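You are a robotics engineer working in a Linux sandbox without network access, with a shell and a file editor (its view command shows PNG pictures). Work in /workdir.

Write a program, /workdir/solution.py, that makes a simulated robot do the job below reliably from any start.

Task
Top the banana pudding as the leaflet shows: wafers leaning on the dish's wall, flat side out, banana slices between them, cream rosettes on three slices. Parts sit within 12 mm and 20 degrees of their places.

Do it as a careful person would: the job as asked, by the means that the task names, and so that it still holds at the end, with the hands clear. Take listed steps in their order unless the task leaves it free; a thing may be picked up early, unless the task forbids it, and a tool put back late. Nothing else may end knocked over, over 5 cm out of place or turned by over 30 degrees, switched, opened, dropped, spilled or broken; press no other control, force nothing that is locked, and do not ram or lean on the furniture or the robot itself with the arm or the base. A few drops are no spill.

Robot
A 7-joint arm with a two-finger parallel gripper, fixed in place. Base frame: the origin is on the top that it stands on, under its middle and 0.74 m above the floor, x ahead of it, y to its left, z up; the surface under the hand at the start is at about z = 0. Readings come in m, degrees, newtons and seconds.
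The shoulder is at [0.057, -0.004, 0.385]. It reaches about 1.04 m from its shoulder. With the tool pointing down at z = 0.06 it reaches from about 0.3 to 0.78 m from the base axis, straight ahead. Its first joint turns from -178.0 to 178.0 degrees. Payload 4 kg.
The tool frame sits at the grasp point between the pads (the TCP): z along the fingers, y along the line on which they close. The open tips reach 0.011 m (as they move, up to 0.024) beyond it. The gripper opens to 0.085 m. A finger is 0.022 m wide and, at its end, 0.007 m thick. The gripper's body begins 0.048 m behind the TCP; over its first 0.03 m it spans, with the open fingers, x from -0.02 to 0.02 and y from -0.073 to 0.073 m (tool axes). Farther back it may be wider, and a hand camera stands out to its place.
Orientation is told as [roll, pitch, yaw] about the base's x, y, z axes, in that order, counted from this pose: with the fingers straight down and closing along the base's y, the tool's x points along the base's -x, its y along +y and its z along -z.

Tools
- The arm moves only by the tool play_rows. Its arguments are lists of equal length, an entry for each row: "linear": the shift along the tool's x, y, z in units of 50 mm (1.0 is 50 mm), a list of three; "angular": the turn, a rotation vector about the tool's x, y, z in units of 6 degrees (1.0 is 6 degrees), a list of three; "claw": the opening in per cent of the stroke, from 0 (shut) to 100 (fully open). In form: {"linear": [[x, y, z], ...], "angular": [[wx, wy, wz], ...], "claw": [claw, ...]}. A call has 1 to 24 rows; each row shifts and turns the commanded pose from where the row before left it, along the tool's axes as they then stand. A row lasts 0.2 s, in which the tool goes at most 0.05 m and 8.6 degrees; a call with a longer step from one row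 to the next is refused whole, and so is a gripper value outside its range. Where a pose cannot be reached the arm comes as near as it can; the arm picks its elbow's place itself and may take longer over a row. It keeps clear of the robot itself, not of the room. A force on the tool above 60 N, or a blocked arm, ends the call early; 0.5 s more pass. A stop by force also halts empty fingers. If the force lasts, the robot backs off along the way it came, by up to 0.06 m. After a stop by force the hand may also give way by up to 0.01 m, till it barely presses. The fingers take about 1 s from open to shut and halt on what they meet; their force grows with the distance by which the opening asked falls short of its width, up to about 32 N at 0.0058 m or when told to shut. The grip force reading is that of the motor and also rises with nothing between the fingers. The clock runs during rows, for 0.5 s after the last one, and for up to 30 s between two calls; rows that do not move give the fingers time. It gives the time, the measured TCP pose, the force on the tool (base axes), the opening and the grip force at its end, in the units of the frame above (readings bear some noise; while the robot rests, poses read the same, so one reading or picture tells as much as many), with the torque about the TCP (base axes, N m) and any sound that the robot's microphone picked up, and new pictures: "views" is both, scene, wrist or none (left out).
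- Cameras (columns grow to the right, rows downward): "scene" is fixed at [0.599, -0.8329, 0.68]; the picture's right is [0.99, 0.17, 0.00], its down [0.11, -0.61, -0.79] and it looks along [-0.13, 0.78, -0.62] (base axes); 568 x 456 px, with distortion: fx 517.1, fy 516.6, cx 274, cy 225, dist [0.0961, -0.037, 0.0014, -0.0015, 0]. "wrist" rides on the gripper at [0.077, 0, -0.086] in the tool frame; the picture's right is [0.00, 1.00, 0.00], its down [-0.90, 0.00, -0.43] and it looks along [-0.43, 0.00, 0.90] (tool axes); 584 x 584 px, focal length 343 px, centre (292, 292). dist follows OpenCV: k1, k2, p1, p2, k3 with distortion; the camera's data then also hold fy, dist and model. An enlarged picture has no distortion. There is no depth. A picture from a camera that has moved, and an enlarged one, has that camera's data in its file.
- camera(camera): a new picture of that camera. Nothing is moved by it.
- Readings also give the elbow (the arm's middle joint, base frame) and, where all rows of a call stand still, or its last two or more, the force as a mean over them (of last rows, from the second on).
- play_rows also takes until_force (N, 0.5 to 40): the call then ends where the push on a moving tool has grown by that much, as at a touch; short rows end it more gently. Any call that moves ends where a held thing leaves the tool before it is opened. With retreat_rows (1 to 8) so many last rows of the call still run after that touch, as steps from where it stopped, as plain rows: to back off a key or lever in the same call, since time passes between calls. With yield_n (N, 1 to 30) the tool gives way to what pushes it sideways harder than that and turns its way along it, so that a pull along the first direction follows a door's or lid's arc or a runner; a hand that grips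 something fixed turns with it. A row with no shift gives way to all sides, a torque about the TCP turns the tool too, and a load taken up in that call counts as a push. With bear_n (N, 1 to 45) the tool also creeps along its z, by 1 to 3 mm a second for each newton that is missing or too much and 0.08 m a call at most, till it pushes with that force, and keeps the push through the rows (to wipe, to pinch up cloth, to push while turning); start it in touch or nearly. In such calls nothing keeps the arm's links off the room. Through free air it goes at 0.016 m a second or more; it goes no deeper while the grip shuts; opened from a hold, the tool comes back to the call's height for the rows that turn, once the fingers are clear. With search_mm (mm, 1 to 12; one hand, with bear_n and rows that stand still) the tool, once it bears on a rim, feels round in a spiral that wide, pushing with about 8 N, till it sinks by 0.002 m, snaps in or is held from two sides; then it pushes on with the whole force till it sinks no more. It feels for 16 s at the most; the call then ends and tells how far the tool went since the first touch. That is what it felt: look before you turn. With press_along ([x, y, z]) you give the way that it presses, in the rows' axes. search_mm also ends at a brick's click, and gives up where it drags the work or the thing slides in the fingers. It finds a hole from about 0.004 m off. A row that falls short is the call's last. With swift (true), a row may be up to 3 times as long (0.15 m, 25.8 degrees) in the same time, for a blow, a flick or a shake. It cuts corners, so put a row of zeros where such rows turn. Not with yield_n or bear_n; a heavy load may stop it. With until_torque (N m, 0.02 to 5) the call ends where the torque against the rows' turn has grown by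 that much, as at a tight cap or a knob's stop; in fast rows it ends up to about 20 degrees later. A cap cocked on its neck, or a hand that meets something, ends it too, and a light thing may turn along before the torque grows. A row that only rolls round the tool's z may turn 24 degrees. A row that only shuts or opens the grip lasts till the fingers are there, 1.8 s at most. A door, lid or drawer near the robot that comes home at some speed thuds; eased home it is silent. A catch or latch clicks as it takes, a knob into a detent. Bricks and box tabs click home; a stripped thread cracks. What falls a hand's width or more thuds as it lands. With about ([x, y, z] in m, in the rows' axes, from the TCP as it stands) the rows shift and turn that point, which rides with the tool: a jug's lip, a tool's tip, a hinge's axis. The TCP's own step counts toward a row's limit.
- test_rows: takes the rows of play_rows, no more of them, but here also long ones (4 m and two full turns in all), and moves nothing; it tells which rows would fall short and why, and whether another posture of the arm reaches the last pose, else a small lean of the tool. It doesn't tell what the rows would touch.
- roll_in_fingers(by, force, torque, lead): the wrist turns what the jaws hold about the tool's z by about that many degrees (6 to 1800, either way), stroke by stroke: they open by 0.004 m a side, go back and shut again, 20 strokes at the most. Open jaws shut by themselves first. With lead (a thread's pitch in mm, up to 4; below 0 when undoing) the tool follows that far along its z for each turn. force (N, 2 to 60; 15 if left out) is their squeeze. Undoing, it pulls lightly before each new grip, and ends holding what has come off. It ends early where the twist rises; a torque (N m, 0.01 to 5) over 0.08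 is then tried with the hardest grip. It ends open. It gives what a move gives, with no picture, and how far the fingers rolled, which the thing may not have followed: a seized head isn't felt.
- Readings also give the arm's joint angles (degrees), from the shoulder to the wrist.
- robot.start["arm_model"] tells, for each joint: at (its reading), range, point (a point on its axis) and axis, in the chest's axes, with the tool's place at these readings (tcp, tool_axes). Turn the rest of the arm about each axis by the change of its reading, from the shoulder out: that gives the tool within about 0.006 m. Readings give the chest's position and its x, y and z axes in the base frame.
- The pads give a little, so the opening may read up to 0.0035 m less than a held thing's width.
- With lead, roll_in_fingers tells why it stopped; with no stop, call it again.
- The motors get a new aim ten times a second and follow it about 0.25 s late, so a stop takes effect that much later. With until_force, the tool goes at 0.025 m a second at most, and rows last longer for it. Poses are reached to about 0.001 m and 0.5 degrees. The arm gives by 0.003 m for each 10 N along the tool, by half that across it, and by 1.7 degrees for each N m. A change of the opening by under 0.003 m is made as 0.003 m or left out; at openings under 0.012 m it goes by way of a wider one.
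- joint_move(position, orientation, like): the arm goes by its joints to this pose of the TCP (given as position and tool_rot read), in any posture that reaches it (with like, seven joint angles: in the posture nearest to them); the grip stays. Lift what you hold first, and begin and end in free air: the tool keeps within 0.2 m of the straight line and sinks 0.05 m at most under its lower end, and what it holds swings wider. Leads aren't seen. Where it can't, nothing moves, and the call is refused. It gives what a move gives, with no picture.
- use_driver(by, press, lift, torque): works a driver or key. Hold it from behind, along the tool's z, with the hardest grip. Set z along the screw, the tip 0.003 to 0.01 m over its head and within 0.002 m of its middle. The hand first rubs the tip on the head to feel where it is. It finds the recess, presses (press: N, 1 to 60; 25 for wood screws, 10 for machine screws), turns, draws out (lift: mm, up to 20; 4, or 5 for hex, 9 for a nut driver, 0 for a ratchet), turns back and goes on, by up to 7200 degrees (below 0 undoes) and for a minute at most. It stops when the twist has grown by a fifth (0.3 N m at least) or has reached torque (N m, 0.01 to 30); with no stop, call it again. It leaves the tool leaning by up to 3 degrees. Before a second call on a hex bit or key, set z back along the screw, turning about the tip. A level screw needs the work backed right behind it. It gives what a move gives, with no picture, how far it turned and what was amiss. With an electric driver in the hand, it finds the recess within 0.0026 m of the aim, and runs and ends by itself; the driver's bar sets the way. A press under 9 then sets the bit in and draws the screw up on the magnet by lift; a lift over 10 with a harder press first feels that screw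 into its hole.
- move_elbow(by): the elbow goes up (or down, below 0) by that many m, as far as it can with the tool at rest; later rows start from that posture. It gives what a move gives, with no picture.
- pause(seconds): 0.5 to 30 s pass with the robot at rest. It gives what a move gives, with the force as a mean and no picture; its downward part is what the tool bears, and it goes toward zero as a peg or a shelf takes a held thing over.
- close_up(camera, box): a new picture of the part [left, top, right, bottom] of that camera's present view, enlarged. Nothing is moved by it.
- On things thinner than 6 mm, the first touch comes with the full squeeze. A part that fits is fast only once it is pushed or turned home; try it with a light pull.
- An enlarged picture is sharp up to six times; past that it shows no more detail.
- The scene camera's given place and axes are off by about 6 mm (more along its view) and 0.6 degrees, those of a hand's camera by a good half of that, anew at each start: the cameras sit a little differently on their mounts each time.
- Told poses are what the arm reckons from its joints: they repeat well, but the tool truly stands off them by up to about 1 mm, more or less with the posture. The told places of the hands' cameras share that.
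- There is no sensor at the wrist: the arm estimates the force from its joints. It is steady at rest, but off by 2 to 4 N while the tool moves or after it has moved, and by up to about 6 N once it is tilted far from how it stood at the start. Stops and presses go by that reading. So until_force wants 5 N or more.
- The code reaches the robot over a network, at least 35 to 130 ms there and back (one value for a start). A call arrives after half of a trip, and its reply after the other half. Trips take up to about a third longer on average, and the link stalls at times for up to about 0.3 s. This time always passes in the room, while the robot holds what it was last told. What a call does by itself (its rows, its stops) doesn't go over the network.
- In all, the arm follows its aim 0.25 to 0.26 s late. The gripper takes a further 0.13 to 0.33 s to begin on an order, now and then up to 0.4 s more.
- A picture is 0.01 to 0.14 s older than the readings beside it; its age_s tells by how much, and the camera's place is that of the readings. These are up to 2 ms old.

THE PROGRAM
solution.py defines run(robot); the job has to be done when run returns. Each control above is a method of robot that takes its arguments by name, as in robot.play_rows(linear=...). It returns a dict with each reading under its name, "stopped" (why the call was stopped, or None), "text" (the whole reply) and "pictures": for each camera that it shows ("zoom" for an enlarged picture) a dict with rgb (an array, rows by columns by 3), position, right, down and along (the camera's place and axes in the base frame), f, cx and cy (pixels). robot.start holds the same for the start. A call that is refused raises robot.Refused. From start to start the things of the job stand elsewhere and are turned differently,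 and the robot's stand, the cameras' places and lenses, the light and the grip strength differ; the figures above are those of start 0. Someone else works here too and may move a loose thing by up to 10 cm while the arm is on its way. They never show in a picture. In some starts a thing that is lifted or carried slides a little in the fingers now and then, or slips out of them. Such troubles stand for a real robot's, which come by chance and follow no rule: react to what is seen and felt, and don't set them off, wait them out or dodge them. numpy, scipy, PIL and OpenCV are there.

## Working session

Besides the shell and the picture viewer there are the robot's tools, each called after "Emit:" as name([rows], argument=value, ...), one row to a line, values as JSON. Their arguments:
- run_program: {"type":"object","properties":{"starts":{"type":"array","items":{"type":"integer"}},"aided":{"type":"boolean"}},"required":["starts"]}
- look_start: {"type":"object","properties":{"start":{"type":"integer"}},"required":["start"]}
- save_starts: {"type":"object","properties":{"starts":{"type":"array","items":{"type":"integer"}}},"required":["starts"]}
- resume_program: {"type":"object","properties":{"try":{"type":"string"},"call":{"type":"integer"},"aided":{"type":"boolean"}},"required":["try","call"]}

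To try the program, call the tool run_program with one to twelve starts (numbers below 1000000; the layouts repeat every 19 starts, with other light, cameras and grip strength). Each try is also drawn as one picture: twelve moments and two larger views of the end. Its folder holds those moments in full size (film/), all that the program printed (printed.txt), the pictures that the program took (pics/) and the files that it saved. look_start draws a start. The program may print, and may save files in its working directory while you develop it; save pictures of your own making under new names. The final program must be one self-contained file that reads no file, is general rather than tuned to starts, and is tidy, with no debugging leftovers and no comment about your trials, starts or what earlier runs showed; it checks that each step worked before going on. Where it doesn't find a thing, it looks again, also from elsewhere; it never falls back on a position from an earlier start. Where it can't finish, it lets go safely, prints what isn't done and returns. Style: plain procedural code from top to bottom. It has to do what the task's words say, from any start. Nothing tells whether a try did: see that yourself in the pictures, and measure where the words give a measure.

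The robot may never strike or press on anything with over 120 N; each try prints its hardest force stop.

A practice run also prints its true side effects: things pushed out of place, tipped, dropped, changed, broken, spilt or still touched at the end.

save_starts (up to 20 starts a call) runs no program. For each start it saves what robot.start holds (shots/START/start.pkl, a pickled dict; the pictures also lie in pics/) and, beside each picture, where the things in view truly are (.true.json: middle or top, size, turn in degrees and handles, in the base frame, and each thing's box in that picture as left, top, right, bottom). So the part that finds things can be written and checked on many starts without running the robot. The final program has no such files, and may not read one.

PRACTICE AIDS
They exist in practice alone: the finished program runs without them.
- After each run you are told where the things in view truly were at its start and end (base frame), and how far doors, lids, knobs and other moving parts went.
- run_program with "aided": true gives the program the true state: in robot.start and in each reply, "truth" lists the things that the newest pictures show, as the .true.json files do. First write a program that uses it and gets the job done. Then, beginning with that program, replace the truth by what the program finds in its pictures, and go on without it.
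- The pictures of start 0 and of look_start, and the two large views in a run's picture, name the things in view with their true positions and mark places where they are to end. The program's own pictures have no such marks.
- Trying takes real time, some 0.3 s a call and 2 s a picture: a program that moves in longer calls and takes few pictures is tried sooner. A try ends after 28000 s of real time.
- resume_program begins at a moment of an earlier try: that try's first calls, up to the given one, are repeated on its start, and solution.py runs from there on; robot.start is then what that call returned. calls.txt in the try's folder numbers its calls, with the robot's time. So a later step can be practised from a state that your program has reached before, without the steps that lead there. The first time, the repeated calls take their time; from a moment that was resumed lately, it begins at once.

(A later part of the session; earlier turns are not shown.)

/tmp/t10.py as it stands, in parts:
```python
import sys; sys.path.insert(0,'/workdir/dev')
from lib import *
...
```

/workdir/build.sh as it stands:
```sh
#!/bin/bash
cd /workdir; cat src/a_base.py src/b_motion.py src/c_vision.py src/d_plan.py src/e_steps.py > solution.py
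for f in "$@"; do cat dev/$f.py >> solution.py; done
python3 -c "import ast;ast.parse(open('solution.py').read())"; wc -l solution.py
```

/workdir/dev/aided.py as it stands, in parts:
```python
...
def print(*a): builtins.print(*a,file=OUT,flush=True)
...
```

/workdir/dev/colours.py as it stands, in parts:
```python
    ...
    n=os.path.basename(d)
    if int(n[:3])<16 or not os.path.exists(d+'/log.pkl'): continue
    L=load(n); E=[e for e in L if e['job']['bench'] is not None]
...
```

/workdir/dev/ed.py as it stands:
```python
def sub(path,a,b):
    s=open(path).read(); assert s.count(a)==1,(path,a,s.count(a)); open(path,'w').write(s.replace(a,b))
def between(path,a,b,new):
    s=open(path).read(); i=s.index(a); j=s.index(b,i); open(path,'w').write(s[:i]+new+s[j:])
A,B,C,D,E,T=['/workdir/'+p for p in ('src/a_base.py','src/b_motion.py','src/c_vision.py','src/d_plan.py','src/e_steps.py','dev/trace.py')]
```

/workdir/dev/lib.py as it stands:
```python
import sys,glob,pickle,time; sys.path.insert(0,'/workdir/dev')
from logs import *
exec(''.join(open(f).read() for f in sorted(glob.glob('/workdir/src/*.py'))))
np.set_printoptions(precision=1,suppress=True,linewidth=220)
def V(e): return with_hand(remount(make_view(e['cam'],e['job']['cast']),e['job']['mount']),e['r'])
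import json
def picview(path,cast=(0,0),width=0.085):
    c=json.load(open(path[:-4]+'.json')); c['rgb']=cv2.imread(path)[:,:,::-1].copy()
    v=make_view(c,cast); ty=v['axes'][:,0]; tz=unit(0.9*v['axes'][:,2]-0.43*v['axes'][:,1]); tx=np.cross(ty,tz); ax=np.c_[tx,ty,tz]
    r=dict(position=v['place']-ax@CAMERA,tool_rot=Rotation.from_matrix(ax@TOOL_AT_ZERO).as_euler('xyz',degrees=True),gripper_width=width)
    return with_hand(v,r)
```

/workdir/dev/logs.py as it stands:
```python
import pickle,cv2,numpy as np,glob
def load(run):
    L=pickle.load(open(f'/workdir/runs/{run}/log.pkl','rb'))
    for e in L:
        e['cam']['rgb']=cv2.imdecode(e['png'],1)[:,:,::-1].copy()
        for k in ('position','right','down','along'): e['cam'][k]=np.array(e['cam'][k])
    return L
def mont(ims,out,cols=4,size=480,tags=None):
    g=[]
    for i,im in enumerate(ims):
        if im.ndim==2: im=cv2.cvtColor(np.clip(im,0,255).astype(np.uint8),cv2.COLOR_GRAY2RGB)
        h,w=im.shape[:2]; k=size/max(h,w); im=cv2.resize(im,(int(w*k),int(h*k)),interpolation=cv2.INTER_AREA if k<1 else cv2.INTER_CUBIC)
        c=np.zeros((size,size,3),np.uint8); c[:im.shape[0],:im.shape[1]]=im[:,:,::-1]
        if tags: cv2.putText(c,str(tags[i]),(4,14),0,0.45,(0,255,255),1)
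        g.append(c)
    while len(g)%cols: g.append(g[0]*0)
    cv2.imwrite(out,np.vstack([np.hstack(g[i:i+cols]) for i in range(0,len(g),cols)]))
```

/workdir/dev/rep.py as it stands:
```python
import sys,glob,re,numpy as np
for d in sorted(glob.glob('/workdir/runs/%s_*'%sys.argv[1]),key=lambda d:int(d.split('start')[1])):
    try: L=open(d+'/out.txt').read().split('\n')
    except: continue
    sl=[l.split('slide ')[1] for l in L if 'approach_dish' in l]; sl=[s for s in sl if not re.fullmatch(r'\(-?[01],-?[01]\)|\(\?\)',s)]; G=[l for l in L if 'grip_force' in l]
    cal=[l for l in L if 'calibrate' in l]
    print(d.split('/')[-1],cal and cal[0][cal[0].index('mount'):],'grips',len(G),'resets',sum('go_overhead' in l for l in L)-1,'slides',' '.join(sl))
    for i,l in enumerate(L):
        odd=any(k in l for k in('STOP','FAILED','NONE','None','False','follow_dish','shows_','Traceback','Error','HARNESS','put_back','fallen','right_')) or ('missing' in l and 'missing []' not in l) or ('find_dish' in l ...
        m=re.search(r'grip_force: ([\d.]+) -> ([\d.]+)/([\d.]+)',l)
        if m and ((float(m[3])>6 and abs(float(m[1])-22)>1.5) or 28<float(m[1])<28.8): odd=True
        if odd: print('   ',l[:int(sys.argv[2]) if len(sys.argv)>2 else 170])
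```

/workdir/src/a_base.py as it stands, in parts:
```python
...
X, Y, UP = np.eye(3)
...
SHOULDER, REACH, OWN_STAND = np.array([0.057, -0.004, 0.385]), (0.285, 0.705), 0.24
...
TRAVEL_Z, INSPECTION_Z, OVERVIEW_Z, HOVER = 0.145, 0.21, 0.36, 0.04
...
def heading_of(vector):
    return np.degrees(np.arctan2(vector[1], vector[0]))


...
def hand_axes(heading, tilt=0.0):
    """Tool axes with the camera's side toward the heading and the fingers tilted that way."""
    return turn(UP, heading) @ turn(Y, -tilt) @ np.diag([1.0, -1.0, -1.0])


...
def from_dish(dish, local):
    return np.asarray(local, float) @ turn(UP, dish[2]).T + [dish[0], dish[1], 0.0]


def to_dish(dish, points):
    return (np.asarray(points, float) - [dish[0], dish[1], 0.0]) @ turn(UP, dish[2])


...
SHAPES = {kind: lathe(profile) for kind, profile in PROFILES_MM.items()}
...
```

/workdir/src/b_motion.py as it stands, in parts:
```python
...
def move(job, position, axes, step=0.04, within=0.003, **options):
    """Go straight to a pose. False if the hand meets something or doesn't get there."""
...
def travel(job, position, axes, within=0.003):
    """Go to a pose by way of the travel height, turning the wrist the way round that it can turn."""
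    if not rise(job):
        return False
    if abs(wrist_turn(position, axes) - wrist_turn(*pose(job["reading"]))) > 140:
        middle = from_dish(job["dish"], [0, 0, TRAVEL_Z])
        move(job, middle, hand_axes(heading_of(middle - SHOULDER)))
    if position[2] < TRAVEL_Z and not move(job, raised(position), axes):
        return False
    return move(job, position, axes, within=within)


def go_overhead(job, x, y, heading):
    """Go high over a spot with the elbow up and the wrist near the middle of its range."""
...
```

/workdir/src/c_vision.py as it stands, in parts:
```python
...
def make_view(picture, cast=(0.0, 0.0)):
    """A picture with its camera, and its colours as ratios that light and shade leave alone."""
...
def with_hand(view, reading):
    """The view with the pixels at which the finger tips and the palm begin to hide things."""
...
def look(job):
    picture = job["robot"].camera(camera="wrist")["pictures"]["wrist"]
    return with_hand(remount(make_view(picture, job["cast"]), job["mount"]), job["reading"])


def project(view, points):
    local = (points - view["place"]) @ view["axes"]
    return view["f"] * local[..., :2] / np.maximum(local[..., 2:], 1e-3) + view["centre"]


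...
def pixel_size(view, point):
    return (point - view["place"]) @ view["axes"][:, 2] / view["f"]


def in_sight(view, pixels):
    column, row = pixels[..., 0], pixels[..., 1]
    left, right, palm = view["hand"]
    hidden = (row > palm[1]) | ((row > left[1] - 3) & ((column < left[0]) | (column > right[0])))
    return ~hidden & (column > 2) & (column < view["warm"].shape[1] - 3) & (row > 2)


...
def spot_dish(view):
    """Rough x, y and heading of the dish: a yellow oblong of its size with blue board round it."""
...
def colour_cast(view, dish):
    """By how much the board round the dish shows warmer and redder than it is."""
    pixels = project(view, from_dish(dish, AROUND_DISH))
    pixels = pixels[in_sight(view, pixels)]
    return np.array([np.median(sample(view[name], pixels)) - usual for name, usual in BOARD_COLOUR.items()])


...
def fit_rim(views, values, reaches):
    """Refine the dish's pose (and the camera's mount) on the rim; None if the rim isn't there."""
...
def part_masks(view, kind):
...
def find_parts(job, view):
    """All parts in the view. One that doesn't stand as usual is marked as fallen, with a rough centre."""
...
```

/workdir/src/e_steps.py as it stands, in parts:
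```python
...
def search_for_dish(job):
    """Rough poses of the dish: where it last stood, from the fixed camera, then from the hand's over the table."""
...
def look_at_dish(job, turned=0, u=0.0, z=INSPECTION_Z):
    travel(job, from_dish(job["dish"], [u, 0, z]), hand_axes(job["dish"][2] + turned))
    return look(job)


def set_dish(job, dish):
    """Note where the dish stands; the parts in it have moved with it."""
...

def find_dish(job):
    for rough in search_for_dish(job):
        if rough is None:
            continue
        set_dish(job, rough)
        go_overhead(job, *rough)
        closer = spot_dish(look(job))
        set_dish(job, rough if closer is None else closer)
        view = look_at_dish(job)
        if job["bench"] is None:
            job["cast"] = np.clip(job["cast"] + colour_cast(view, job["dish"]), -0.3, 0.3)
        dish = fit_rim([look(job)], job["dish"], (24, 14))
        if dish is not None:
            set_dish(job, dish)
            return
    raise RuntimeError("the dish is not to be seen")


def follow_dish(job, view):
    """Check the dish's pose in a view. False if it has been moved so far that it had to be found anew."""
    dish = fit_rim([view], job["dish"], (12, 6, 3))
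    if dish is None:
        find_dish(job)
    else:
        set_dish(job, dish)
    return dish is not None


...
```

```bash
cd /workdir && python3 - <<'E'
import sys; sys.path.insert(0,'/workdir/dev')
from ed import *
between(E,'def find_dish(','def follow_dish(','''def find_dish(job):
    for rough in search_for_dish(job):
        if rough is None:
            continue
        go_overhead(job, *rough)
        if rough is not job["dish"]:
            rough = spot_dish(look(job))
        if rough is None:
            continue
        set_dish(job, rough)
        view = look_at_dish(job)
        if job["bench"] is None:
            job["cast"] = np.clip(job["cast"] + colour_cast(view, rough), -0.3, 0.3)
        dish = fit_rim([look(job)], rough, (24, 14))
        if dish is not None:
            set_dish(job, dish)
            return
    raise RuntimeError("the dish is not to be seen")


''')
sub(B,'''        middle = from_dish(job["dish"], [0, 0, TRAVEL_Z])
        move(job, middle, hand_axes(heading_of(middle - SHOULDER)))
''','''        middle = from_dish(job["dish"], [0, 0, TRAVEL_Z])
        move(job, middle, hand_axes(heading_of(middle - SHOULDER)))
''')
E
sed -i 's/^        if t: err.append.*/        if t and np.linalg.norm(d[:2]-np.array(t[0].get("centre",t[0].get("middle")))[:2])>0.03: print(s,cast,d*1000,t[0])/; /^err=np.array/,$d' /tmp/t10.py; python3 /tmp/t10.py | cut -c1-250; ./build.sh trace
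```

```text
5 (0, 0) [   544.4   -103.  -44632.1] {'name': 'pudding dish', 'centre': [0.534, -0.074, 0.041], 'size': [0.2, 0.15, 0.05], 'yaw': -45.0, 'tilt': 0, 'foot_top_z': [0.016, 0.066], 'box': [252, 202, 379, 287]}
5 (0.12, 0.06) [   544.9   -103.3 -44495.5] {'name': 'pudding dish', 'centre': [0.534, -0.074, 0.041], 'size': [0.2, 0.15, 0.05], 'yaw': -45.0, 'tilt': 0, 'foot_top_z': [0.016, 0.066], 'box': [252, 202, 379, 287]}
5 (-0.12, -0.06) [   544.    -103.5 -45001. ] {'name': 'pudding dish', 'centre': [0.534, -0.074, 0.041], 'size': [0.2, 0.15, 0.05], 'yaw': -45.0, 'tilt': 0, 'foot_top_z': [0.016, 0.066], 'box': [252, 202, 379, 287]}
136 (0.12, 0.06) [   772.6     22.2 -45600.1] {'name': 'pudding dish', 'centre': [0.534, -0.074, 0.041], 'size': [0.2, 0.15, 0.05], 'yaw': -45.0, 'tilt': 0, 'foot_top_z': [0.016, 0.066], 'box': [260, 193, 364, 272]}
1037 solution.py
```

Emit:
run_program(starts=[106,136,125,110,147,207,165,144], aided=true)

```text
start 106: the program ran to its end; ended at 921 s after 726 calls; force stops 0; side effects: none; picture: runs/031_start106/film.png
truly, at the start (base frame, m): large wafer middle [0.336, 0.194, 0.034], turned -45.0 degrees; thick banana slice middle [0.59, -0.272, 0.022], turned -45.0 degrees; large wafer middle [0.389, 0.141, 0.034], turned -45.0 degrees; thick banana slice middle [0.64, -0.322, 0.022], turned 10.0 degrees; large wafer middle [0.442, 0.088, 0.034], turned -45.0 degrees; thick banana slice middle [0.689, -0.371, 0.022], turned 65.0 degrees; large wafer middle [0.265, 0.124, 0.034], turned -45.0 degrees; thick banana slice middle [0.643, -0.219, 0.022], turned 120.0 degrees; large wafer middle [0.318, 0.071, 0.034], turned -45.0 degrees; thick banana slice middle [0.693, -0.269, 0.022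], turned 175.0 degrees; large wafer middle [0.371, 0.018, 0.034], turned -45.0 degrees; thick banana slice middle [0.733, -0.32, 0.022], turned 60.0 degrees; frozen cream rosette middle [0.711, -0.152, 0.028], turned -45.0 degrees; frozen cream rosette middle [0.76, -0.202, 0.028], turned -45.0 degrees; frozen cream rosette middle [0.81, -0.251, 0.028], turned -45.0 degrees; pudding dish middle [0.534, -0.074, 0.041], turned -45.0 degrees
truly, at the end (base frame, m): large wafer middle [0.453, -0.084, 0.065], turned 135.0 degrees; thick banana slice middle [0.518, -0.09, 0.052], turned 0.0 degrees; large wafer middle [0.488, -0.12, 0.064], turned 135.0 degrees; thick banana slice middle [0.584, -0.094, 0.052], turned 54.0 degrees; large wafer middle [0.615, -0.064, 0.065], turned -45.0 degrees; thick banana slice middle [0.553, -0.125, 0.052], turned 100.0 degrees; large wafer middle [0.523, -0.155, 0.065], turned -56.0 degrees; thick banana slice middle [0.513, -0.024, 0.052], turned 75.0 degrees; large wafer middle [0.545, 0.007, 0.065], turned 130.0 degrees; thick banana slice middle [0.483, -0.056, 0.052], turned -135.0 degrees; large wafer middle [0.58, -0.029, 0.065], turned 135.0 degrees; thick banana slice middle [0.55, -0.059, 0.052], turned 104.0 degrees; frozen cream rosette middle [0.518, -0.095, 0.069], turned -55.0 degrees; frozen cream rosette middle [0.513, -0.024, 0.069], turned -101.0 degrees; frozen cream rosette middle [0.583, -0.094, 0.069], turned -39.0 degrees; pudding dish middle [0.534, -0.074, 0.041], turned -45.0 degrees
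The pudding is topped.

start 136: the program ran to its end; ended at 617 s after 513 calls; force stops 0; side effects: none; picture: runs/031_start136/film.png
truly, at the start (base frame, m): large wafer middle [0.336, 0.194, 0.034], turned -45.0 degrees; thick banana slice middle [0.59, -0.272, 0.022], turned -45.0 degrees; large wafer middle [0.389, 0.141, 0.034], turned -45.0 degrees; thick banana slice middle [0.657, -0.322, 0.022], turned -123.0 degrees; large wafer middle [0.442, 0.088, 0.034], turned -45.0 degrees; thick banana slice middle [0.689, -0.371, 0.022], turned 65.0 degrees; large wafer middle [0.265, 0.124, 0.034], turned -45.0 degrees; thick banana slice middle [0.662, -0.225, 0.022], turned -138.0 degrees; large wafer middle [0.318, 0.071, 0.034], turned -45.0 degrees; thick banana slice middle [0.693, -0.269, 0.022], turned 175.0 degrees; large wafer middle [0.371, 0.018, 0.034], turned -45.0 degrees; thick banana slice middle [0.757, -0.308, 0.022], turned -28.0 degrees; frozen cream rosette middle [0.711, -0.152, 0.028], turned -45.0 degrees; frozen cream rosette middle [0.76, -0.202, 0.028], turned -45.0 degrees; frozen cream rosette middle [0.81, -0.251, 0.028], turned -45.0 degrees; pudding dish middle [0.534, -0.074, 0.041], turned -45.0 degrees
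truly, at the end (base frame, m): large wafer middle [0.542, 0.008, 0.065], turned -45.0 degrees; thick banana slice middle [0.553, -0.126, 0.052], turned 5.0 degrees; large wafer middle [0.579, -0.028, 0.065], turned -45.0 degrees; thick banana slice middle [0.519, -0.091, 0.052], turned -77.0 degrees; large wafer middle [0.614, -0.063, 0.065], turned -45.0 degrees; thick banana slice middle [0.585, -0.095, 0.052], turned 109.0 degrees; large wafer middle [0.452, -0.084, 0.065], turned -55.0 degrees; thick banana slice middle [0.514, -0.024, 0.052], turned 176.0 degrees; large wafer middle [0.488, -0.12, 0.065], turned -50.0 degrees; thick banana slice middle [0.483, -0.055, 0.052], turned -140.0 degrees; large wafer middle [0.523, -0.155, 0.065], turned -45.0 degrees; thick banana slice middle [0.549, -0.059, 0.052], turned -76.0 degrees; frozen cream rosette middle [0.711, -0.152, 0.028], turned -45.0 degrees; frozen cream rosette middle [0.76, -0.202, 0.028], turned -45.0 degrees; frozen cream rosette middle [0.81, -0.251, 0.028], turned -45.0 degrees; pudding dish middle [0.534, -0.074, 0.041], turned -45.0 degrees
The pudding is topped.

start 125: the program ran to its end; ended at 599 s after 500 calls; force stops 0; side effects: none; picture: runs/031_start125/film.png
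truly, at the start (base frame, m): large wafer middle [0.336, 0.194, 0.034], turned -45.0 degrees; thick banana slice middle [0.59, -0.272, 0.022], turned -45.0 degrees; large wafer middle [0.389, 0.141, 0.034], turned -45.0 degrees; thick banana slice middle [0.64, -0.322, 0.022], turned 10.0 degrees; large wafer middle [0.442, 0.088, 0.034], turned -45.0 degrees; thick banana slice middle [0.689, -0.371, 0.022], turned 65.0 degrees; large wafer middle [0.265, 0.124, 0.034], turned -45.0 degrees; thick banana slice middle [0.643, -0.219, 0.022], turned 120.0 degrees; large wafer middle [0.318, 0.071, 0.034], turned -45.0 degrees; thick banana slice middle [0.693, -0.269, 0.022], turned 175.0 degrees; large wafer middle [0.371, 0.018, 0.034], turned -45.0 degrees; thick banana slice middle [0.733, -0.32, 0.022], turned 60.0 degrees; frozen cream rosette middle [0.711, -0.152, 0.028], turned -45.0 degrees; frozen cream rosette middle [0.76, -0.202, 0.028], turned -45.0 degrees; frozen cream rosette middle [0.81, -0.251, 0.028], turned -45.0 degrees; pudding dish middle [0.534, -0.074, 0.041], turned -45.0 degrees
truly, at the end (base frame, m): large wafer middle [0.544, 0.007, 0.065], turned -45.0 degrees; thick banana slice middle [0.519, -0.091, 0.052], turned 0.0 degrees; large wafer middle [0.579, -0.029, 0.065], turned -46.0 degrees; thick banana slice middle [0.585, -0.095, 0.052], turned 54.0 degrees; large wafer middle [0.615, -0.064, 0.065], turned -45.0 degrees; thick banana slice middle [0.553, -0.126, 0.052], turned 110.0 degrees; large wafer middle [0.452, -0.084, 0.065], turned -55.0 degrees; thick banana slice middle [0.513, -0.025, 0.052], turned 165.0 degrees; large wafer middle [0.487, -0.119, 0.065], turned -49.0 degrees; thick banana slice middle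 [0.483, -0.055, 0.052], turned 125.0 degrees; large wafer middle [0.522, -0.154, 0.065], turned -45.0 degrees; thick banana slice middle [0.549, -0.059, 0.052], turned 105.0 degrees; frozen cream rosette middle [0.513, -0.026, 0.069], turned -45.0 degrees; frozen cream rosette middle [0.517, -0.09, 0.069], turned -50.0 degrees; frozen cream rosette middle [0.585, -0.095, 0.069], turned -60.0 degrees; pudding dish middle [0.534, -0.074, 0.041], turned -45.0 degrees
The pudding is topped.

start 110: the program ran to its end; ended at 563 s after 480 calls; force stops 0; side effects: none; picture: runs/031_start110/film.png
truly, at the start (base frame, m): large wafer middle [0.336, 0.194, 0.034], turned -45.0 degrees; thick banana slice middle [0.609, -0.272, 0.022], turned 50.0 degrees; large wafer middle [0.389, 0.141, 0.034], turned -45.0 degrees; thick banana slice middle [0.64, -0.322, 0.022], turned 10.0 degrees; large wafer middle [0.442, 0.088, 0.034], turned -45.0 degrees; thick banana slice middle [0.689, -0.371, 0.022], turned 65.0 degrees; large wafer middle [0.265, 0.124, 0.034], turned -45.0 degrees; thick banana slice middle [0.643, -0.219, 0.022], turned 120.0 degrees; large wafer middle [0.318, 0.071, 0.034], turned -45.0 degrees; thick banana slice middle [0.698, -0.257, 0.022], turned 147.0 degrees; large wafer middle [0.371, 0.018, 0.034], turned -45.0 degrees; thick banana slice middle [0.742, -0.318, 0.022], turned -130.0 degrees; frozen cream rosette middle [0.734, -0.148, 0.028], turned -168.0 degrees; frozen cream rosette middle [0.76, -0.202, 0.028], turned -45.0 degrees; frozen cream rosette middle [0.824, -0.24, 0.028], turned -103.0 degrees
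truly, at the end (base frame, m): large wafer middle [0.544, 0.007, 0.065], turned -45.0 degrees; thick banana slice middle [0.519, -0.09, 0.052], turned 100.0 degrees; large wafer middle [0.58, -0.029, 0.065], turned -45.0 degrees; thick banana slice middle [0.585, -0.094, 0.052], turned 54.0 degrees; large wafer middle [0.615, -0.064, 0.065], turned -45.0 degrees; thick banana slice middle [0.554, -0.126, 0.052], turned 114.0 degrees; large wafer middle [0.453, -0.085, 0.065], turned -56.0 degrees; thick banana slice middle [0.515, -0.023, 0.052], turned 165.0 degrees; large wafer middle [0.487, -0.119, 0.065], turned -47.0 degrees; thick banana slice middle [0.483, -0.054, 0.052], turned -169.0 degrees; large wafer middle [0.524, -0.155, 0.065], turned -45.0 degrees; thick banana slice middle [0.549, -0.059, 0.052], turned -85.0 degrees; frozen cream rosette middle [0.52, -0.092, 0.069], turned -168.0 degrees; frozen cream rosette middle [0.516, -0.025, 0.069], turned -49.0 degrees; frozen cream rosette middle [0.584, -0.095, 0.069], turned -115.0 degrees; pudding dish middle [0.534, -0.074, 0.041], turned -45.0 degrees
The pudding is topped.

start 147: the program ran to its end; ended at 651 s after 561 calls; force stops 0; side effects: none; picture: runs/031_start147/film.png
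truly, at the start (base frame, m): large wafer middle [0.336, 0.194, 0.034], turned -45.0 degrees; thick banana slice middle [0.59, -0.272, 0.022], turned -45.0 degrees; large wafer middle [0.389, 0.141, 0.034], turned -45.0 degrees; thick banana slice middle [0.64, -0.322, 0.022], turned 10.0 degrees; large wafer middle [0.442, 0.088, 0.034], turned -45.0 degrees; thick banana slice middle [0.689, -0.371, 0.022], turned 65.0 degrees; large wafer middle [0.265, 0.124, 0.034], turned -45.0 degrees; thick banana slice middle [0.643, -0.219, 0.022], turned 120.0 degrees; large wafer middle [0.318, 0.071, 0.034], turned -45.0 degrees; thick banana slice middle [0.693, -0.269, 0.022], turned 175.0 degrees; large wafer middle [0.371, 0.018, 0.034], turned -45.0 degrees; thick banana slice middle [0.742, -0.318, 0.022], turned -130.0 degrees; frozen cream rosette middle [0.712, -0.125, 0.028], turned -127.0 degrees; frozen cream rosette middle [0.76, -0.202, 0.028], turned -45.0 degrees; frozen cream rosette middle [0.83, -0.257, 0.028], turned -19.0 degrees
truly, at the end (base frame, m): large wafer middle [0.543, 0.008, 0.065], turned -45.0 degrees; thick banana slice middle [0.518, -0.091, 0.052], turned 0.0 degrees; large wafer middle [0.578, -0.027, 0.065], turned -45.0 degrees; thick banana slice middle [0.585, -0.096, 0.052], turned -36.0 degrees; large wafer middle [0.614, -0.063, 0.065], turned -45.0 degrees; thick banana slice middle [0.554, -0.126, 0.052], turned 114.0 degrees; large wafer middle [0.452, -0.084, 0.065], turned -56.0 degrees; thick banana slice middle [0.514, -0.024, 0.052], turned 74.0 degrees; large wafer middle [0.488, -0.12, 0.065], turned -50.0 degrees; thick banana slice middle [0.483, -0.056, 0.052], turned -140.0 degrees; large wafer middle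 [0.523, -0.154, 0.065], turned -45.0 degrees; thick banana slice middle [0.55, -0.059, 0.052], turned -175.0 degrees; frozen cream rosette middle [0.515, -0.026, 0.069], turned -127.0 degrees; frozen cream rosette middle [0.52, -0.092, 0.069], turned -46.0 degrees; frozen cream rosette middle [0.586, -0.096, 0.069], turned -26.0 degrees; pudding dish middle [0.534, -0.074, 0.041], turned -45.0 degrees
The pudding is topped.

start 207: the program ran to its end; ended at 612 s after 517 calls; force stops 0; side effects: none; picture: runs/031_start207/film.png
truly, at the start (base frame, m): large wafer middle [0.371, 0.159, 0.034], turned -45.0 degrees; thick banana slice middle [0.626, -0.308, 0.022], turned -45.0 degrees; large wafer middle [0.424, 0.106, 0.034], turned -45.0 degrees; thick banana slice middle [0.675, -0.357, 0.022], turned 10.0 degrees; large wafer middle [0.477, 0.053, 0.034], turned -45.0 degrees; thick banana slice middle [0.74, -0.401, 0.022], turned -8.0 degrees; large wafer middle [0.301, 0.088, 0.034], turned -45.0 degrees; thick banana slice middle [0.679, -0.255, 0.022], turned 120.0 degrees; large wafer middle [0.354, 0.035, 0.034], turned -45.0 degrees; thick banana slice middle [0.712, -0.313, 0.022], turned -51.0 degrees; large wafer middle [0.407, -0.018, 0.034], turned -45.0 degrees; thick banana slice middle [0.778, -0.354, 0.022], turned -130.0 degrees; frozen cream rosette middle [0.746, -0.187, 0.028], turned -45.0 degrees; frozen cream rosette middle [0.795, -0.237, 0.028], turned -45.0 degrees; frozen cream rosette middle [0.845, -0.286, 0.028], turned -45.0 degrees; pudding dish middle [0.569, -0.11, 0.041], turned -45.0 degrees
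truly, at the end (base frame, m): large wafer middle [0.579, -0.028, 0.065], turned -45.0 degrees; thick banana slice middle [0.554, -0.126, 0.052], turned -95.0 degrees; large wafer middle [0.614, -0.064, 0.065], turned -45.0 degrees; thick banana slice middle [0.62, -0.13, 0.052], turned 53.0 degrees; large wafer middle [0.65, -0.099, 0.065], turned -45.0 degrees; thick banana slice middle [0.588, -0.161, 0.052], turned -58.0 degrees; large wafer middle [0.487, -0.12, 0.065], turned -50.0 degrees; thick banana slice middle [0.549, -0.06, 0.052], turned 75.0 degrees; large wafer middle [0.523, -0.154, 0.065], turned -45.0 degrees; thick banana slice middle [0.518, -0.09, 0.052], turned 1.0 degrees; large wafer middle [0.559, -0.19, 0.065], turned -45.0 degrees; thick banana slice middle [0.584, -0.094, 0.052], turned -85.0 degrees; frozen cream rosette middle [0.55, -0.061, 0.069], turned -49.0 degrees; frozen cream rosette middle [0.555, -0.126, 0.069], turned -40.0 degrees; frozen cream rosette middle [0.62, -0.13, 0.069], turned -51.0 degrees; pudding dish middle [0.569, -0.11, 0.041], turned -45.0 degrees
The pudding is topped.

start 165: the program ran to its end; ended at 719 s after 596 calls; force stops 0; side effects: none; picture: runs/031_start165/film.png
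truly, at the start (base frame, m): large wafer middle [0.336, 0.194, 0.034], turned -45.0 degrees; thick banana slice middle [0.59, -0.272, 0.022], turned -45.0 degrees; large wafer middle [0.389, 0.141, 0.034], turned -45.0 degrees; thick banana slice middle [0.64, -0.322, 0.022], turned 10.0 degrees; large wafer middle [0.442, 0.088, 0.034], turned -45.0 degrees; thick banana slice middle [0.683, -0.355, 0.022], turned -27.0 degrees; large wafer middle [0.265, 0.124, 0.034], turned -45.0 degrees; thick banana slice middle [0.643, -0.219, 0.022], turned 120.0 degrees; large wafer middle [0.318, 0.071, 0.034], turned -45.0 degrees; thick banana slice middle [0.693, -0.269, 0.022], turned 175.0 degrees; large wafer middle [0.371, 0.018, 0.034], turned -45.0 degrees; thick banana slice middle [0.742, -0.318, 0.022], turned -130.0 degrees; frozen cream rosette middle [0.689, -0.156, 0.028], turned -160.0 degrees; frozen cream rosette middle [0.76, -0.202, 0.028], turned -45.0 degrees; frozen cream rosette middle [0.81, -0.251, 0.028], turned -45.0 degrees; pudding dish middle [0.534, -0.074, 0.041], turned -45.0 degrees
truly, at the end (base frame, m): large wafer middle [0.543, 0.008, 0.065], turned -45.0 degrees; thick banana slice middle [0.518, -0.09, 0.052], turned 0.0 degrees; large wafer middle [0.58, -0.029, 0.065], turned -45.0 degrees; thick banana slice middle [0.586, -0.095, 0.052], turned 53.0 degrees; large wafer middle [0.615, -0.065, 0.064], turned -45.0 degrees; thick banana slice middle [0.553, -0.126, 0.052], turned -76.0 degrees; large wafer middle [0.451, -0.084, 0.065], turned -55.0 degrees; thick banana slice middle [0.513, -0.024, 0.052], turned 165.0 degrees; large wafer middle [0.488, -0.12, 0.065], turned -49.0 degrees; thick banana slice middle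 [0.483, -0.055, 0.052], turned -135.0 degrees; large wafer middle [0.523, -0.154, 0.065], turned -45.0 degrees; thick banana slice middle [0.55, -0.059, 0.052], turned -84.0 degrees; frozen cream rosette middle [0.513, -0.024, 0.069], turned -159.0 degrees; frozen cream rosette middle [0.519, -0.09, 0.069], turned -50.0 degrees; frozen cream rosette middle [0.586, -0.095, 0.069], turned -46.0 degrees; pudding dish middle [0.534, -0.074, 0.041], turned -45.0 degrees
The pudding is topped.

start 144: the program ran to its end; ended at 627 s after 551 calls; force stops 0; side effects: none; picture: runs/031_start144/film.png
truly, at the start (base frame, m): large wafer middle [0.336, 0.194, 0.034], turned -45.0 degrees; thick banana slice middle [0.59, -0.272, 0.022], turned -45.0 degrees; large wafer middle [0.389, 0.141, 0.034], turned -45.0 degrees; thick banana slice middle [0.64, -0.322, 0.022], turned 10.0 degrees; large wafer middle [0.442, 0.088, 0.034], turned -45.0 degrees; thick banana slice middle [0.689, -0.371, 0.022], turned 65.0 degrees; large wafer middle [0.265, 0.124, 0.034], turned -45.0 degrees; thick banana slice middle [0.643, -0.219, 0.022], turned 120.0 degrees; large wafer middle [0.318, 0.071, 0.034], turned -45.0 degrees; thick banana slice middle [0.693, -0.269, 0.022], turned 175.0 degrees; large wafer middle [0.371, 0.018, 0.034], turned -45.0 degrees; thick banana slice middle [0.733, -0.32, 0.022], turned 60.0 degrees; frozen cream rosette middle [0.711, -0.152, 0.028], turned -45.0 degrees; frozen cream rosette middle [0.76, -0.202, 0.028], turned -45.0 degrees; frozen cream rosette middle [0.81, -0.251, 0.028], turned -45.0 degrees
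truly, at the end (base frame, m): large wafer middle [0.543, 0.008, 0.065], turned -45.0 degrees; thick banana slice middle [0.518, -0.091, 0.052], turned 5.0 degrees; large wafer middle [0.579, -0.028, 0.065], turned -45.0 degrees; thick banana slice middle [0.585, -0.095, 0.052], turned -36.0 degrees; large wafer middle [0.614, -0.063, 0.065], turned -45.0 degrees; thick banana slice middle [0.554, -0.125, 0.052], turned 110.0 degrees; large wafer middle [0.453, -0.085, 0.065], turned -55.0 degrees; thick banana slice middle [0.515, -0.024, 0.052], turned 165.0 degrees; large wafer middle [0.49, -0.122, 0.064], turned -45.0 degrees; thick banana slice middle [0.484, -0.055, 0.052], turned -140.0 degrees; large wafer middle [0.523, -0.155, 0.065], turned -45.0 degrees; thick banana slice middle [0.55, -0.06, 0.052], turned 104.0 degrees; frozen cream rosette middle [0.516, -0.025, 0.069], turned -45.0 degrees; frozen cream rosette middle [0.52, -0.093, 0.069], turned -50.0 degrees; frozen cream rosette middle [0.585, -0.096, 0.069], turned -35.0 degrees; pudding dish middle [0.534, -0.074, 0.041], turned -45.0 degrees
The pudding is topped.
```

```bash
cd /workdir && python3 dev/rep.py 031 150 | grep -v "find_dish\|grip_force\|shows_between_fingers: True" | awk '/^031/{n=0} {if(n++<14)print}'; cat > /tmp/t11.py <<'E'
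import sys; sys.path.insert(0,'/workdir/dev')
from lib import *
ims=[]
L=load('031_start136'); e=L[-1]; v=V(e); ims.append(v['rgb'][50:380,130:460].astype(np.uint8)); ims.append((v['warm'][50:380,130:460]+0.2)*255)
job=dict(e['job'],filled={}); print([(p['kind'][0],np.round(1000*to_dish(job['dish'],p['centre'])).tolist(),round(float(p['misfit']),2)) for p in find_parts(job,v) if p['kind']!='wafer'])
L=load('031_start106'); e=L[-1]; v=V(e); ims.append(v['rgb'][50:380,130:460].astype(np.uint8)); ims.append((v['warm'][50:380,130:460]+0.2)*255)
for e in [e for e in L if 'inspec' in e['tag']][1:3]:
    v=V(e); ims.append(v['rgb'][50:380,130:460].astype(np.uint8)); ims.append(part_masks(v,'wafer')[0][50:380,130:460]*128.+part_masks(v,'wafer')[1][50:380,130:460]*127.)
mont(ims,'/tmp/m.png',4,380)
E
python3 /tmp/t11.py
```

```text
031_start106 mount [  0.1   1.2   4.6 -12.4   3.7  -0.8] cast [16.7  8.6] grips 38 resets 4 slides 
     593.3 see_again: rosette[-44.8 -22.8  69. ] ax[  0.   0. 100.] m0.78 -> None true-seen [225.3  94.3 -41. ] tilt 0
     593.3 close_in: ('rosette', -0.05, 1) None
     667.2 shows_between_fingers: False
     667.2 squeeze: FAILED
     681.3 inspect_dish: 14 filled; None; missing [('rosette', 0.05, 1)]
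     704.4 shows_between_fingers: False
     704.4 squeeze: FAILED
     718.5 inspect_dish: 14 filled; None; missing [('rosette', 0.05, 1)]
     738.6 shows_between_fingers: False
     738.6 squeeze: FAILED
     752.5 inspect_dish: 13 filled; None; missing [('rosette', 0.05, 1), ('rosette', -0.05, 1)]
     796.7 inspect_dish: 13 filled; None; missing [('rosette', -0.05, 1)]
     852.3 see_again: rosette[-49.7  20.   69. ] ax[  0.   0. 100.] m0.80 -> None true-seen [-0.3  1.9  0. ] tilt 0
031_start110 mount [ 0.9 -2.   2.2 -1.9  1.  -0.4] cast [ 0.9 -2.4] grips 23 resets 2 slides (-1,3) (-2,1)
031_start125 mount [-0.  -1.4 -6.9 -1.3  1.1 -3.8] cast [5.3 1.1] grips 24 resets 2 slides (-3,0) (-2,0)
031_start136 mount [ 1.   1.8  5.3 -6.2 -0.9 -5.4] cast [5.5 4.2] grips 35 resets 2 slides 
     570.4 see_again: rosette[ 3.  20.6 69. ] ax[  0.   0. 100.] m0.60 -> None true-seen [177.6  49.6 -41. ] tilt 0
     570.4 close_in: ('rosette', -0.05, 1) None
     602.1 shows_between_fingers: False
     602.1 squeeze: FAILED
031_start144 mount [-2.4 -0.2 -0.5  2.3  9.9 -1.5] cast [16.5  9.6] grips 34 resets 2 slides (-2,1)
031_start147 mount [-1.2  2.   0.6 -1.9 -3.8 -7.1] cast [10.3  5.7] grips 32 resets 2 slides (1,-2)
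     570.2 see_again: rosette[249.9  69.5  28. ] ax[  0.   0. 100.] m0.67 -> None true-seen [-48.5 -31.8   0. ] tilt 0
     570.2 close_in: ('rosette', 0.0, -1) None
     582.5 inspect_dish: 13 filled; None; missing [('rosette', 0.0, -1)]
031_start165 mount [ 0.1 -1.   1.  -2.6  4.5 -1.7] cast [1.  2.6] grips 42 resets 2 slides 
031_start207 mount [-0.9  2.5  2.1  5.9  3.7  1.3] cast [ 0.5 -2.9] grips 28 resets 1 slides 
[('s', [-49.0, -23.0, 52.0], 0.0), ('s', [2.0, -23.0, 52.0], 0.0), ('s', [50.0, -23.0, 52.0], 0.0), ('s', [-49.0, 21.0, 52.0], 0.0), ('s', [1.0, 21.0, 52.0], 0.0), ('s', [52.0, 21.0, 52.0], 0.0), ('r', [180.0, 70.0, 28.0], 0.55), ('r', [-47.0, 18.0, 69.0], 0.61), ('r', [2.0, 18.0, 69.0], 0.63), ('r', [-46.0, -24.0, 69.0], 0.65), ('r', [50.0, -25.0, 69.0], 0.74), ('r', [51.0, 18.0, 69.0], 0.75)]
```

View /tmp/m.png

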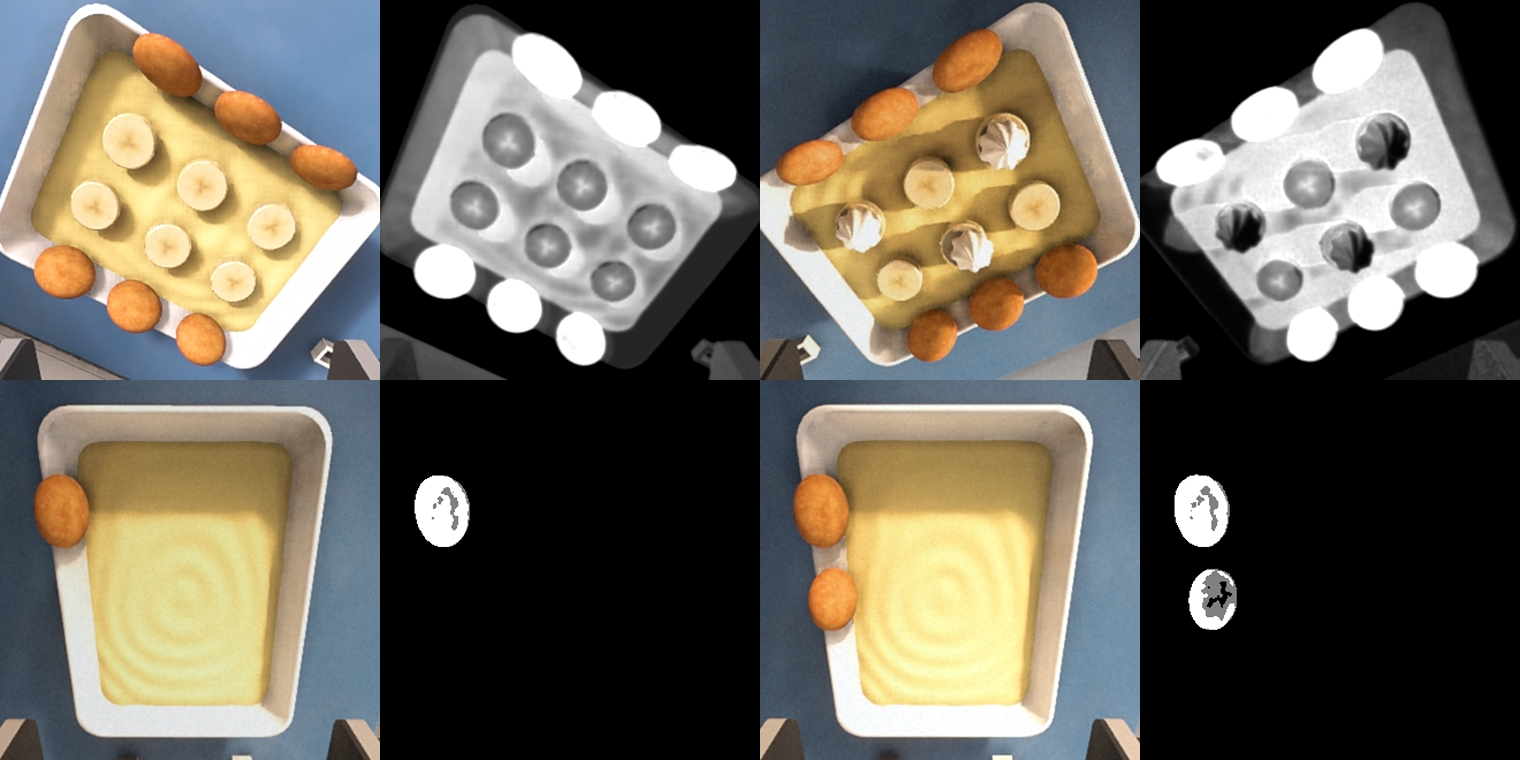

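```bash
cd /workdir && cat > dev/tone.py <<'E'
import sys,os; sys.path.insert(0,'/workdir/dev')
from lib import *
import matplotlib; matplotlib.use('Agg'); import matplotlib.pyplot as plt
rows=[]
for d in sorted(glob.glob('/workdir/runs/0*_start*')):
    n=os.path.basename(d)
    if int(n[:3]) not in (16,17,24,25,31) or not os.path.exists(d+'/log.pkl') or n=='025_start106': continue
    L=load(n); b=L[-1]['job']['bench']
    if b is None: continue
    cast=colour_cast(with_hand(make_view(L[1]['cam']),L[1]['r']),b)
    for e in L[6::2]:
        v=V(dict(e,job=dict(e['job'],cast=cast))); T=e['truth'] or []
        for t in T:
            k=t['name'].split()[-1]; c=np.array(t['centre'])
            if k not in SHAPES or c[2]>0.08: continue
            if k=='slice' and any('rosette' in o['name'] and np.linalg.norm(o['centre']-c)<0.03 for o in T): continue
            if k=='wafer' and c[2]<0.05: continue
            p=project(v,c+{'slice':0.005,'rosette':-0.004,'wafer':0}[k]*UP); r=0.008/pixel_size(v,c)
            if not in_sight(v,p+np.array([[r,r],[-r,r],[0,-r]])*2).all(): continue
            m=np.hypot(*(np.mgrid[:584,:584]-p[::-1,None,None]))<r
            rows.append((list(SHAPES).index(k),c[2]>0.045,*np.median(v['rgb'][m],axis=0),np.median(v['warm'][m]),np.median(v['red'][m]),np.percentile(v['warm'][m],20),int(n.split('start')[1]),v['rgb'][...,0].max()))
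R=np.array(rows,float); np.save('/tmp/tone.npy',R)
f,a=plt.subplots(1,3,figsize=(16,5.5))
for k,c in enumerate('ryb'):
  for ind,mk in ((0,'.'),(1,'+')):
    s=R[(R[:,0]==k)&(R[:,1]==ind)]; a[0].plot(s[:,4],s[:,5],c+mk,ms=3); a[1].plot(s[:,4],s[:,7],c+mk,ms=3); a[2].plot(s[:,2],s[:,6],c+mk,ms=3)
for x,t in zip(a,('median warm vs B','p20 warm vs B','red vs R')): x.set_title(t); x.grid()
a[0].set_ylim(-0.15,0.7); a[1].set_ylim(-0.15,0.7); plt.tight_layout(); plt.savefig('/tmp/m.png',dpi=85); print(len(R))
E
python3 dev/tone.py
```

```text
Traceback (most recent call last):
  File "/workdir/dev/tone.py", line 3, in <module>
    import matplotlib; matplotlib.use('Agg'); import matplotlib.pyplot as plt
    ^^^^^^^^^^^^^^^^^
ModuleNotFoundError: No module named 'matplotlib'
```

View /tmp/m.png

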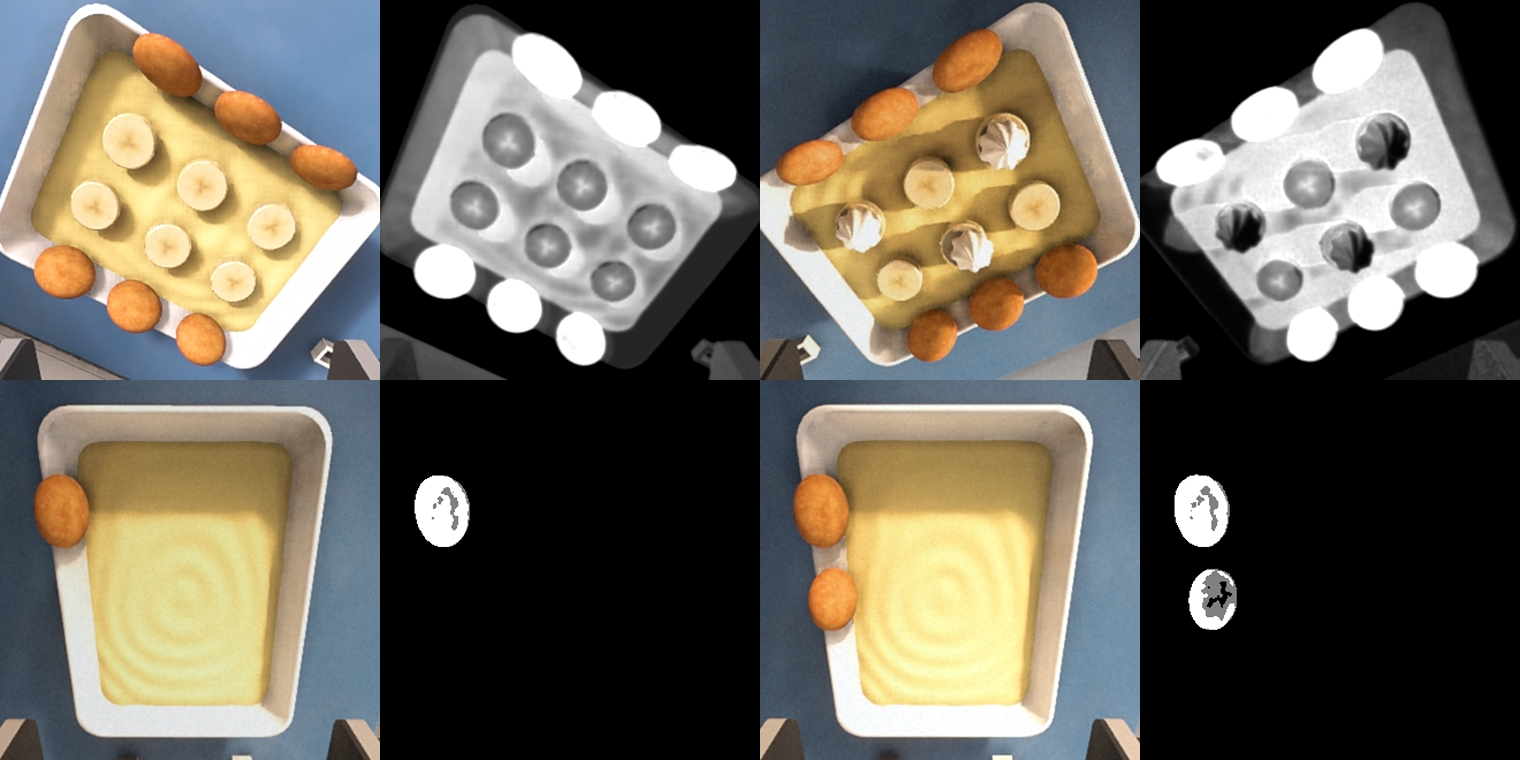

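```bash
cd /workdir && sed -i '/import matplotlib/d; /^f,a=plt/,$d' dev/tone.py && python3 dev/tone.py && cat > /tmp/t12.py <<'E'
import numpy as np
R=np.load('/tmp/tone.npy')
def tab(name,k,xc,yc,edges):
    s=R[R[:,0]==k]; print(name,' | '.join('%d: %s'%(a,'/'.join('%.0f'%x for x in 100*np.percentile(s[m,yc],[0.5,50,99.5]))) for a,b in zip(edges,edges[1:]) if (m:=(s[:,xc]>=a)&(s[:,xc]<b)).sum()>1))
E=[40,80,100,120,140,155,170,185,200,220,256]
tab('slice warm(B)',1,4,5,E); tab('rosette warm(B)',2,4,5,E); tab('slice p20',1,4,7,E); tab('rosette p20',2,4,7,E)
E=[60,120,160,190,210,220,230,240,256]
tab('wafer red(R)',0,2,6,E); tab('slice red(R)',1,2,6,E); tab('slice warm(R)',1,2,5,E); tab('rosette warm(R)',2,2,5,E)
E
python3 /tmp/t12.py
```

```text
slice warm(B) 40: 43/54/59 | 80: 41/52/60 | 100: 40/51/59 | 120: 37/46/54 | 140: 37/42/50 | 155: 35/39/43 | 170: 23/28/33
rosette warm(B) 80: 2/3/4 | 100: 1/5/18 | 120: -0/9/13 | 140: -1/8/16 | 155: -0/7/13 | 170: -0/8/13 | 185: 0/6/10 | 200: -11/3/12 | 220: -18/2/8
slice p20 40: 39/49/54 | 80: 37/48/55 | 100: 36/46/53 | 120: 31/40/48 | 140: 31/36/45 | 155: 28/33/36 | 170: 19/23/26
rosette p20 80: -1/2/3 | 100: -44/2/12 | 120: -2/7/11 | 140: -4/6/10 | 155: -13/5/10 | 170: -17/7/10 | 185: -3/5/9 | 200: -18/2/9 | 220: -19/-2/6
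wafer red(R) 60: 43/46/50 | 120: 41/45/50 | 160: 38/42/47 | 190: 38/41/43 | 210: 28/39/42 | 220: 29/37/40 | 230: 27/32/40 | 240: 27/35/39
slice red(R) 60: 14/16/16 | 120: 11/14/16 | 160: 10/14/18 | 190: 10/14/18 | 210: 7/13/17 | 220: 6/11/14 | 230: 6/10/14 | 240: 1/9/14
slice warm(R) 60: 47/55/60 | 120: 43/53/58 | 160: 41/52/60 | 190: 38/51/59 | 210: 37/49/55 | 220: 27/47/52 | 230: 37/46/52 | 240: 26/42/51
rosette warm(R) 60: 2/4/12 | 120: -0/9/17 | 160: -1/7/14 | 190: -1/7/13 | 210: 1/7/14 | 220: -11/5/12 | 230: -17/5/10 | 240: -18/2/8
```

```bash
cd /workdir && cat > /tmp/t13.py <<'E'
import numpy as np
R=np.load('/tmp/tone.npy'); rgb=R[:,2:5]; raw=np.log(rgb+4); cw=raw[:,0]-raw[:,2]-R[:,5]; cr=raw[:,0]-raw[:,1]-R[:,6]
for k,n in [(0,1),(0.15,6),(0.25,6),(0.15,10),(0.25,10),(0.35,10),(0.25,16),(0.4,16)]:
    l=raw+k*(rgb/255)**n; w=l[:,0]-l[:,2]-cw; r=l[:,0]-l[:,1]-cr; K=R[:,0]
    q=lambda x:'/'.join('%.0f'%y for y in 100*np.percentile(x,[0.1,50,99.9]))
    print(k,n,'warm slice',q(w[K==1]),'rosette',q(w[K==2]),' red wafer',q(r[K==0]),'slice',q(r[K==1]))
E
python3 /tmp/t13.py
```

```text
0 1 warm slice 24/51/60 rosette -18/7/18  red wafer 27/43/51 slice 2/14/18
0.15 6 warm slice 34/53/62 rosette -18/9/18  red wafer 35/44/51 slice 7/15/21
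0.25 6 warm slice 41/55/69 rosette -18/10/20  red wafer 39/45/57 slice 10/16/26
0.15 10 warm slice 35/52/61 rosette -18/8/18  red wafer 32/44/51 slice 9/14/22
0.25 10 warm slice 40/53/67 rosette -18/9/18  red wafer 35/44/58 slice 10/15/28
0.35 10 warm slice 40/54/76 rosette -18/9/20  red wafer 37/45/67 slice 11/15/34
0.25 16 warm slice 38/52/66 rosette -18/8/18  red wafer 32/44/58 slice 9/14/28
0.4 16 warm slice 38/52/80 rosette -19/8/27  red wafer 33/44/72 slice 10/14/41
```

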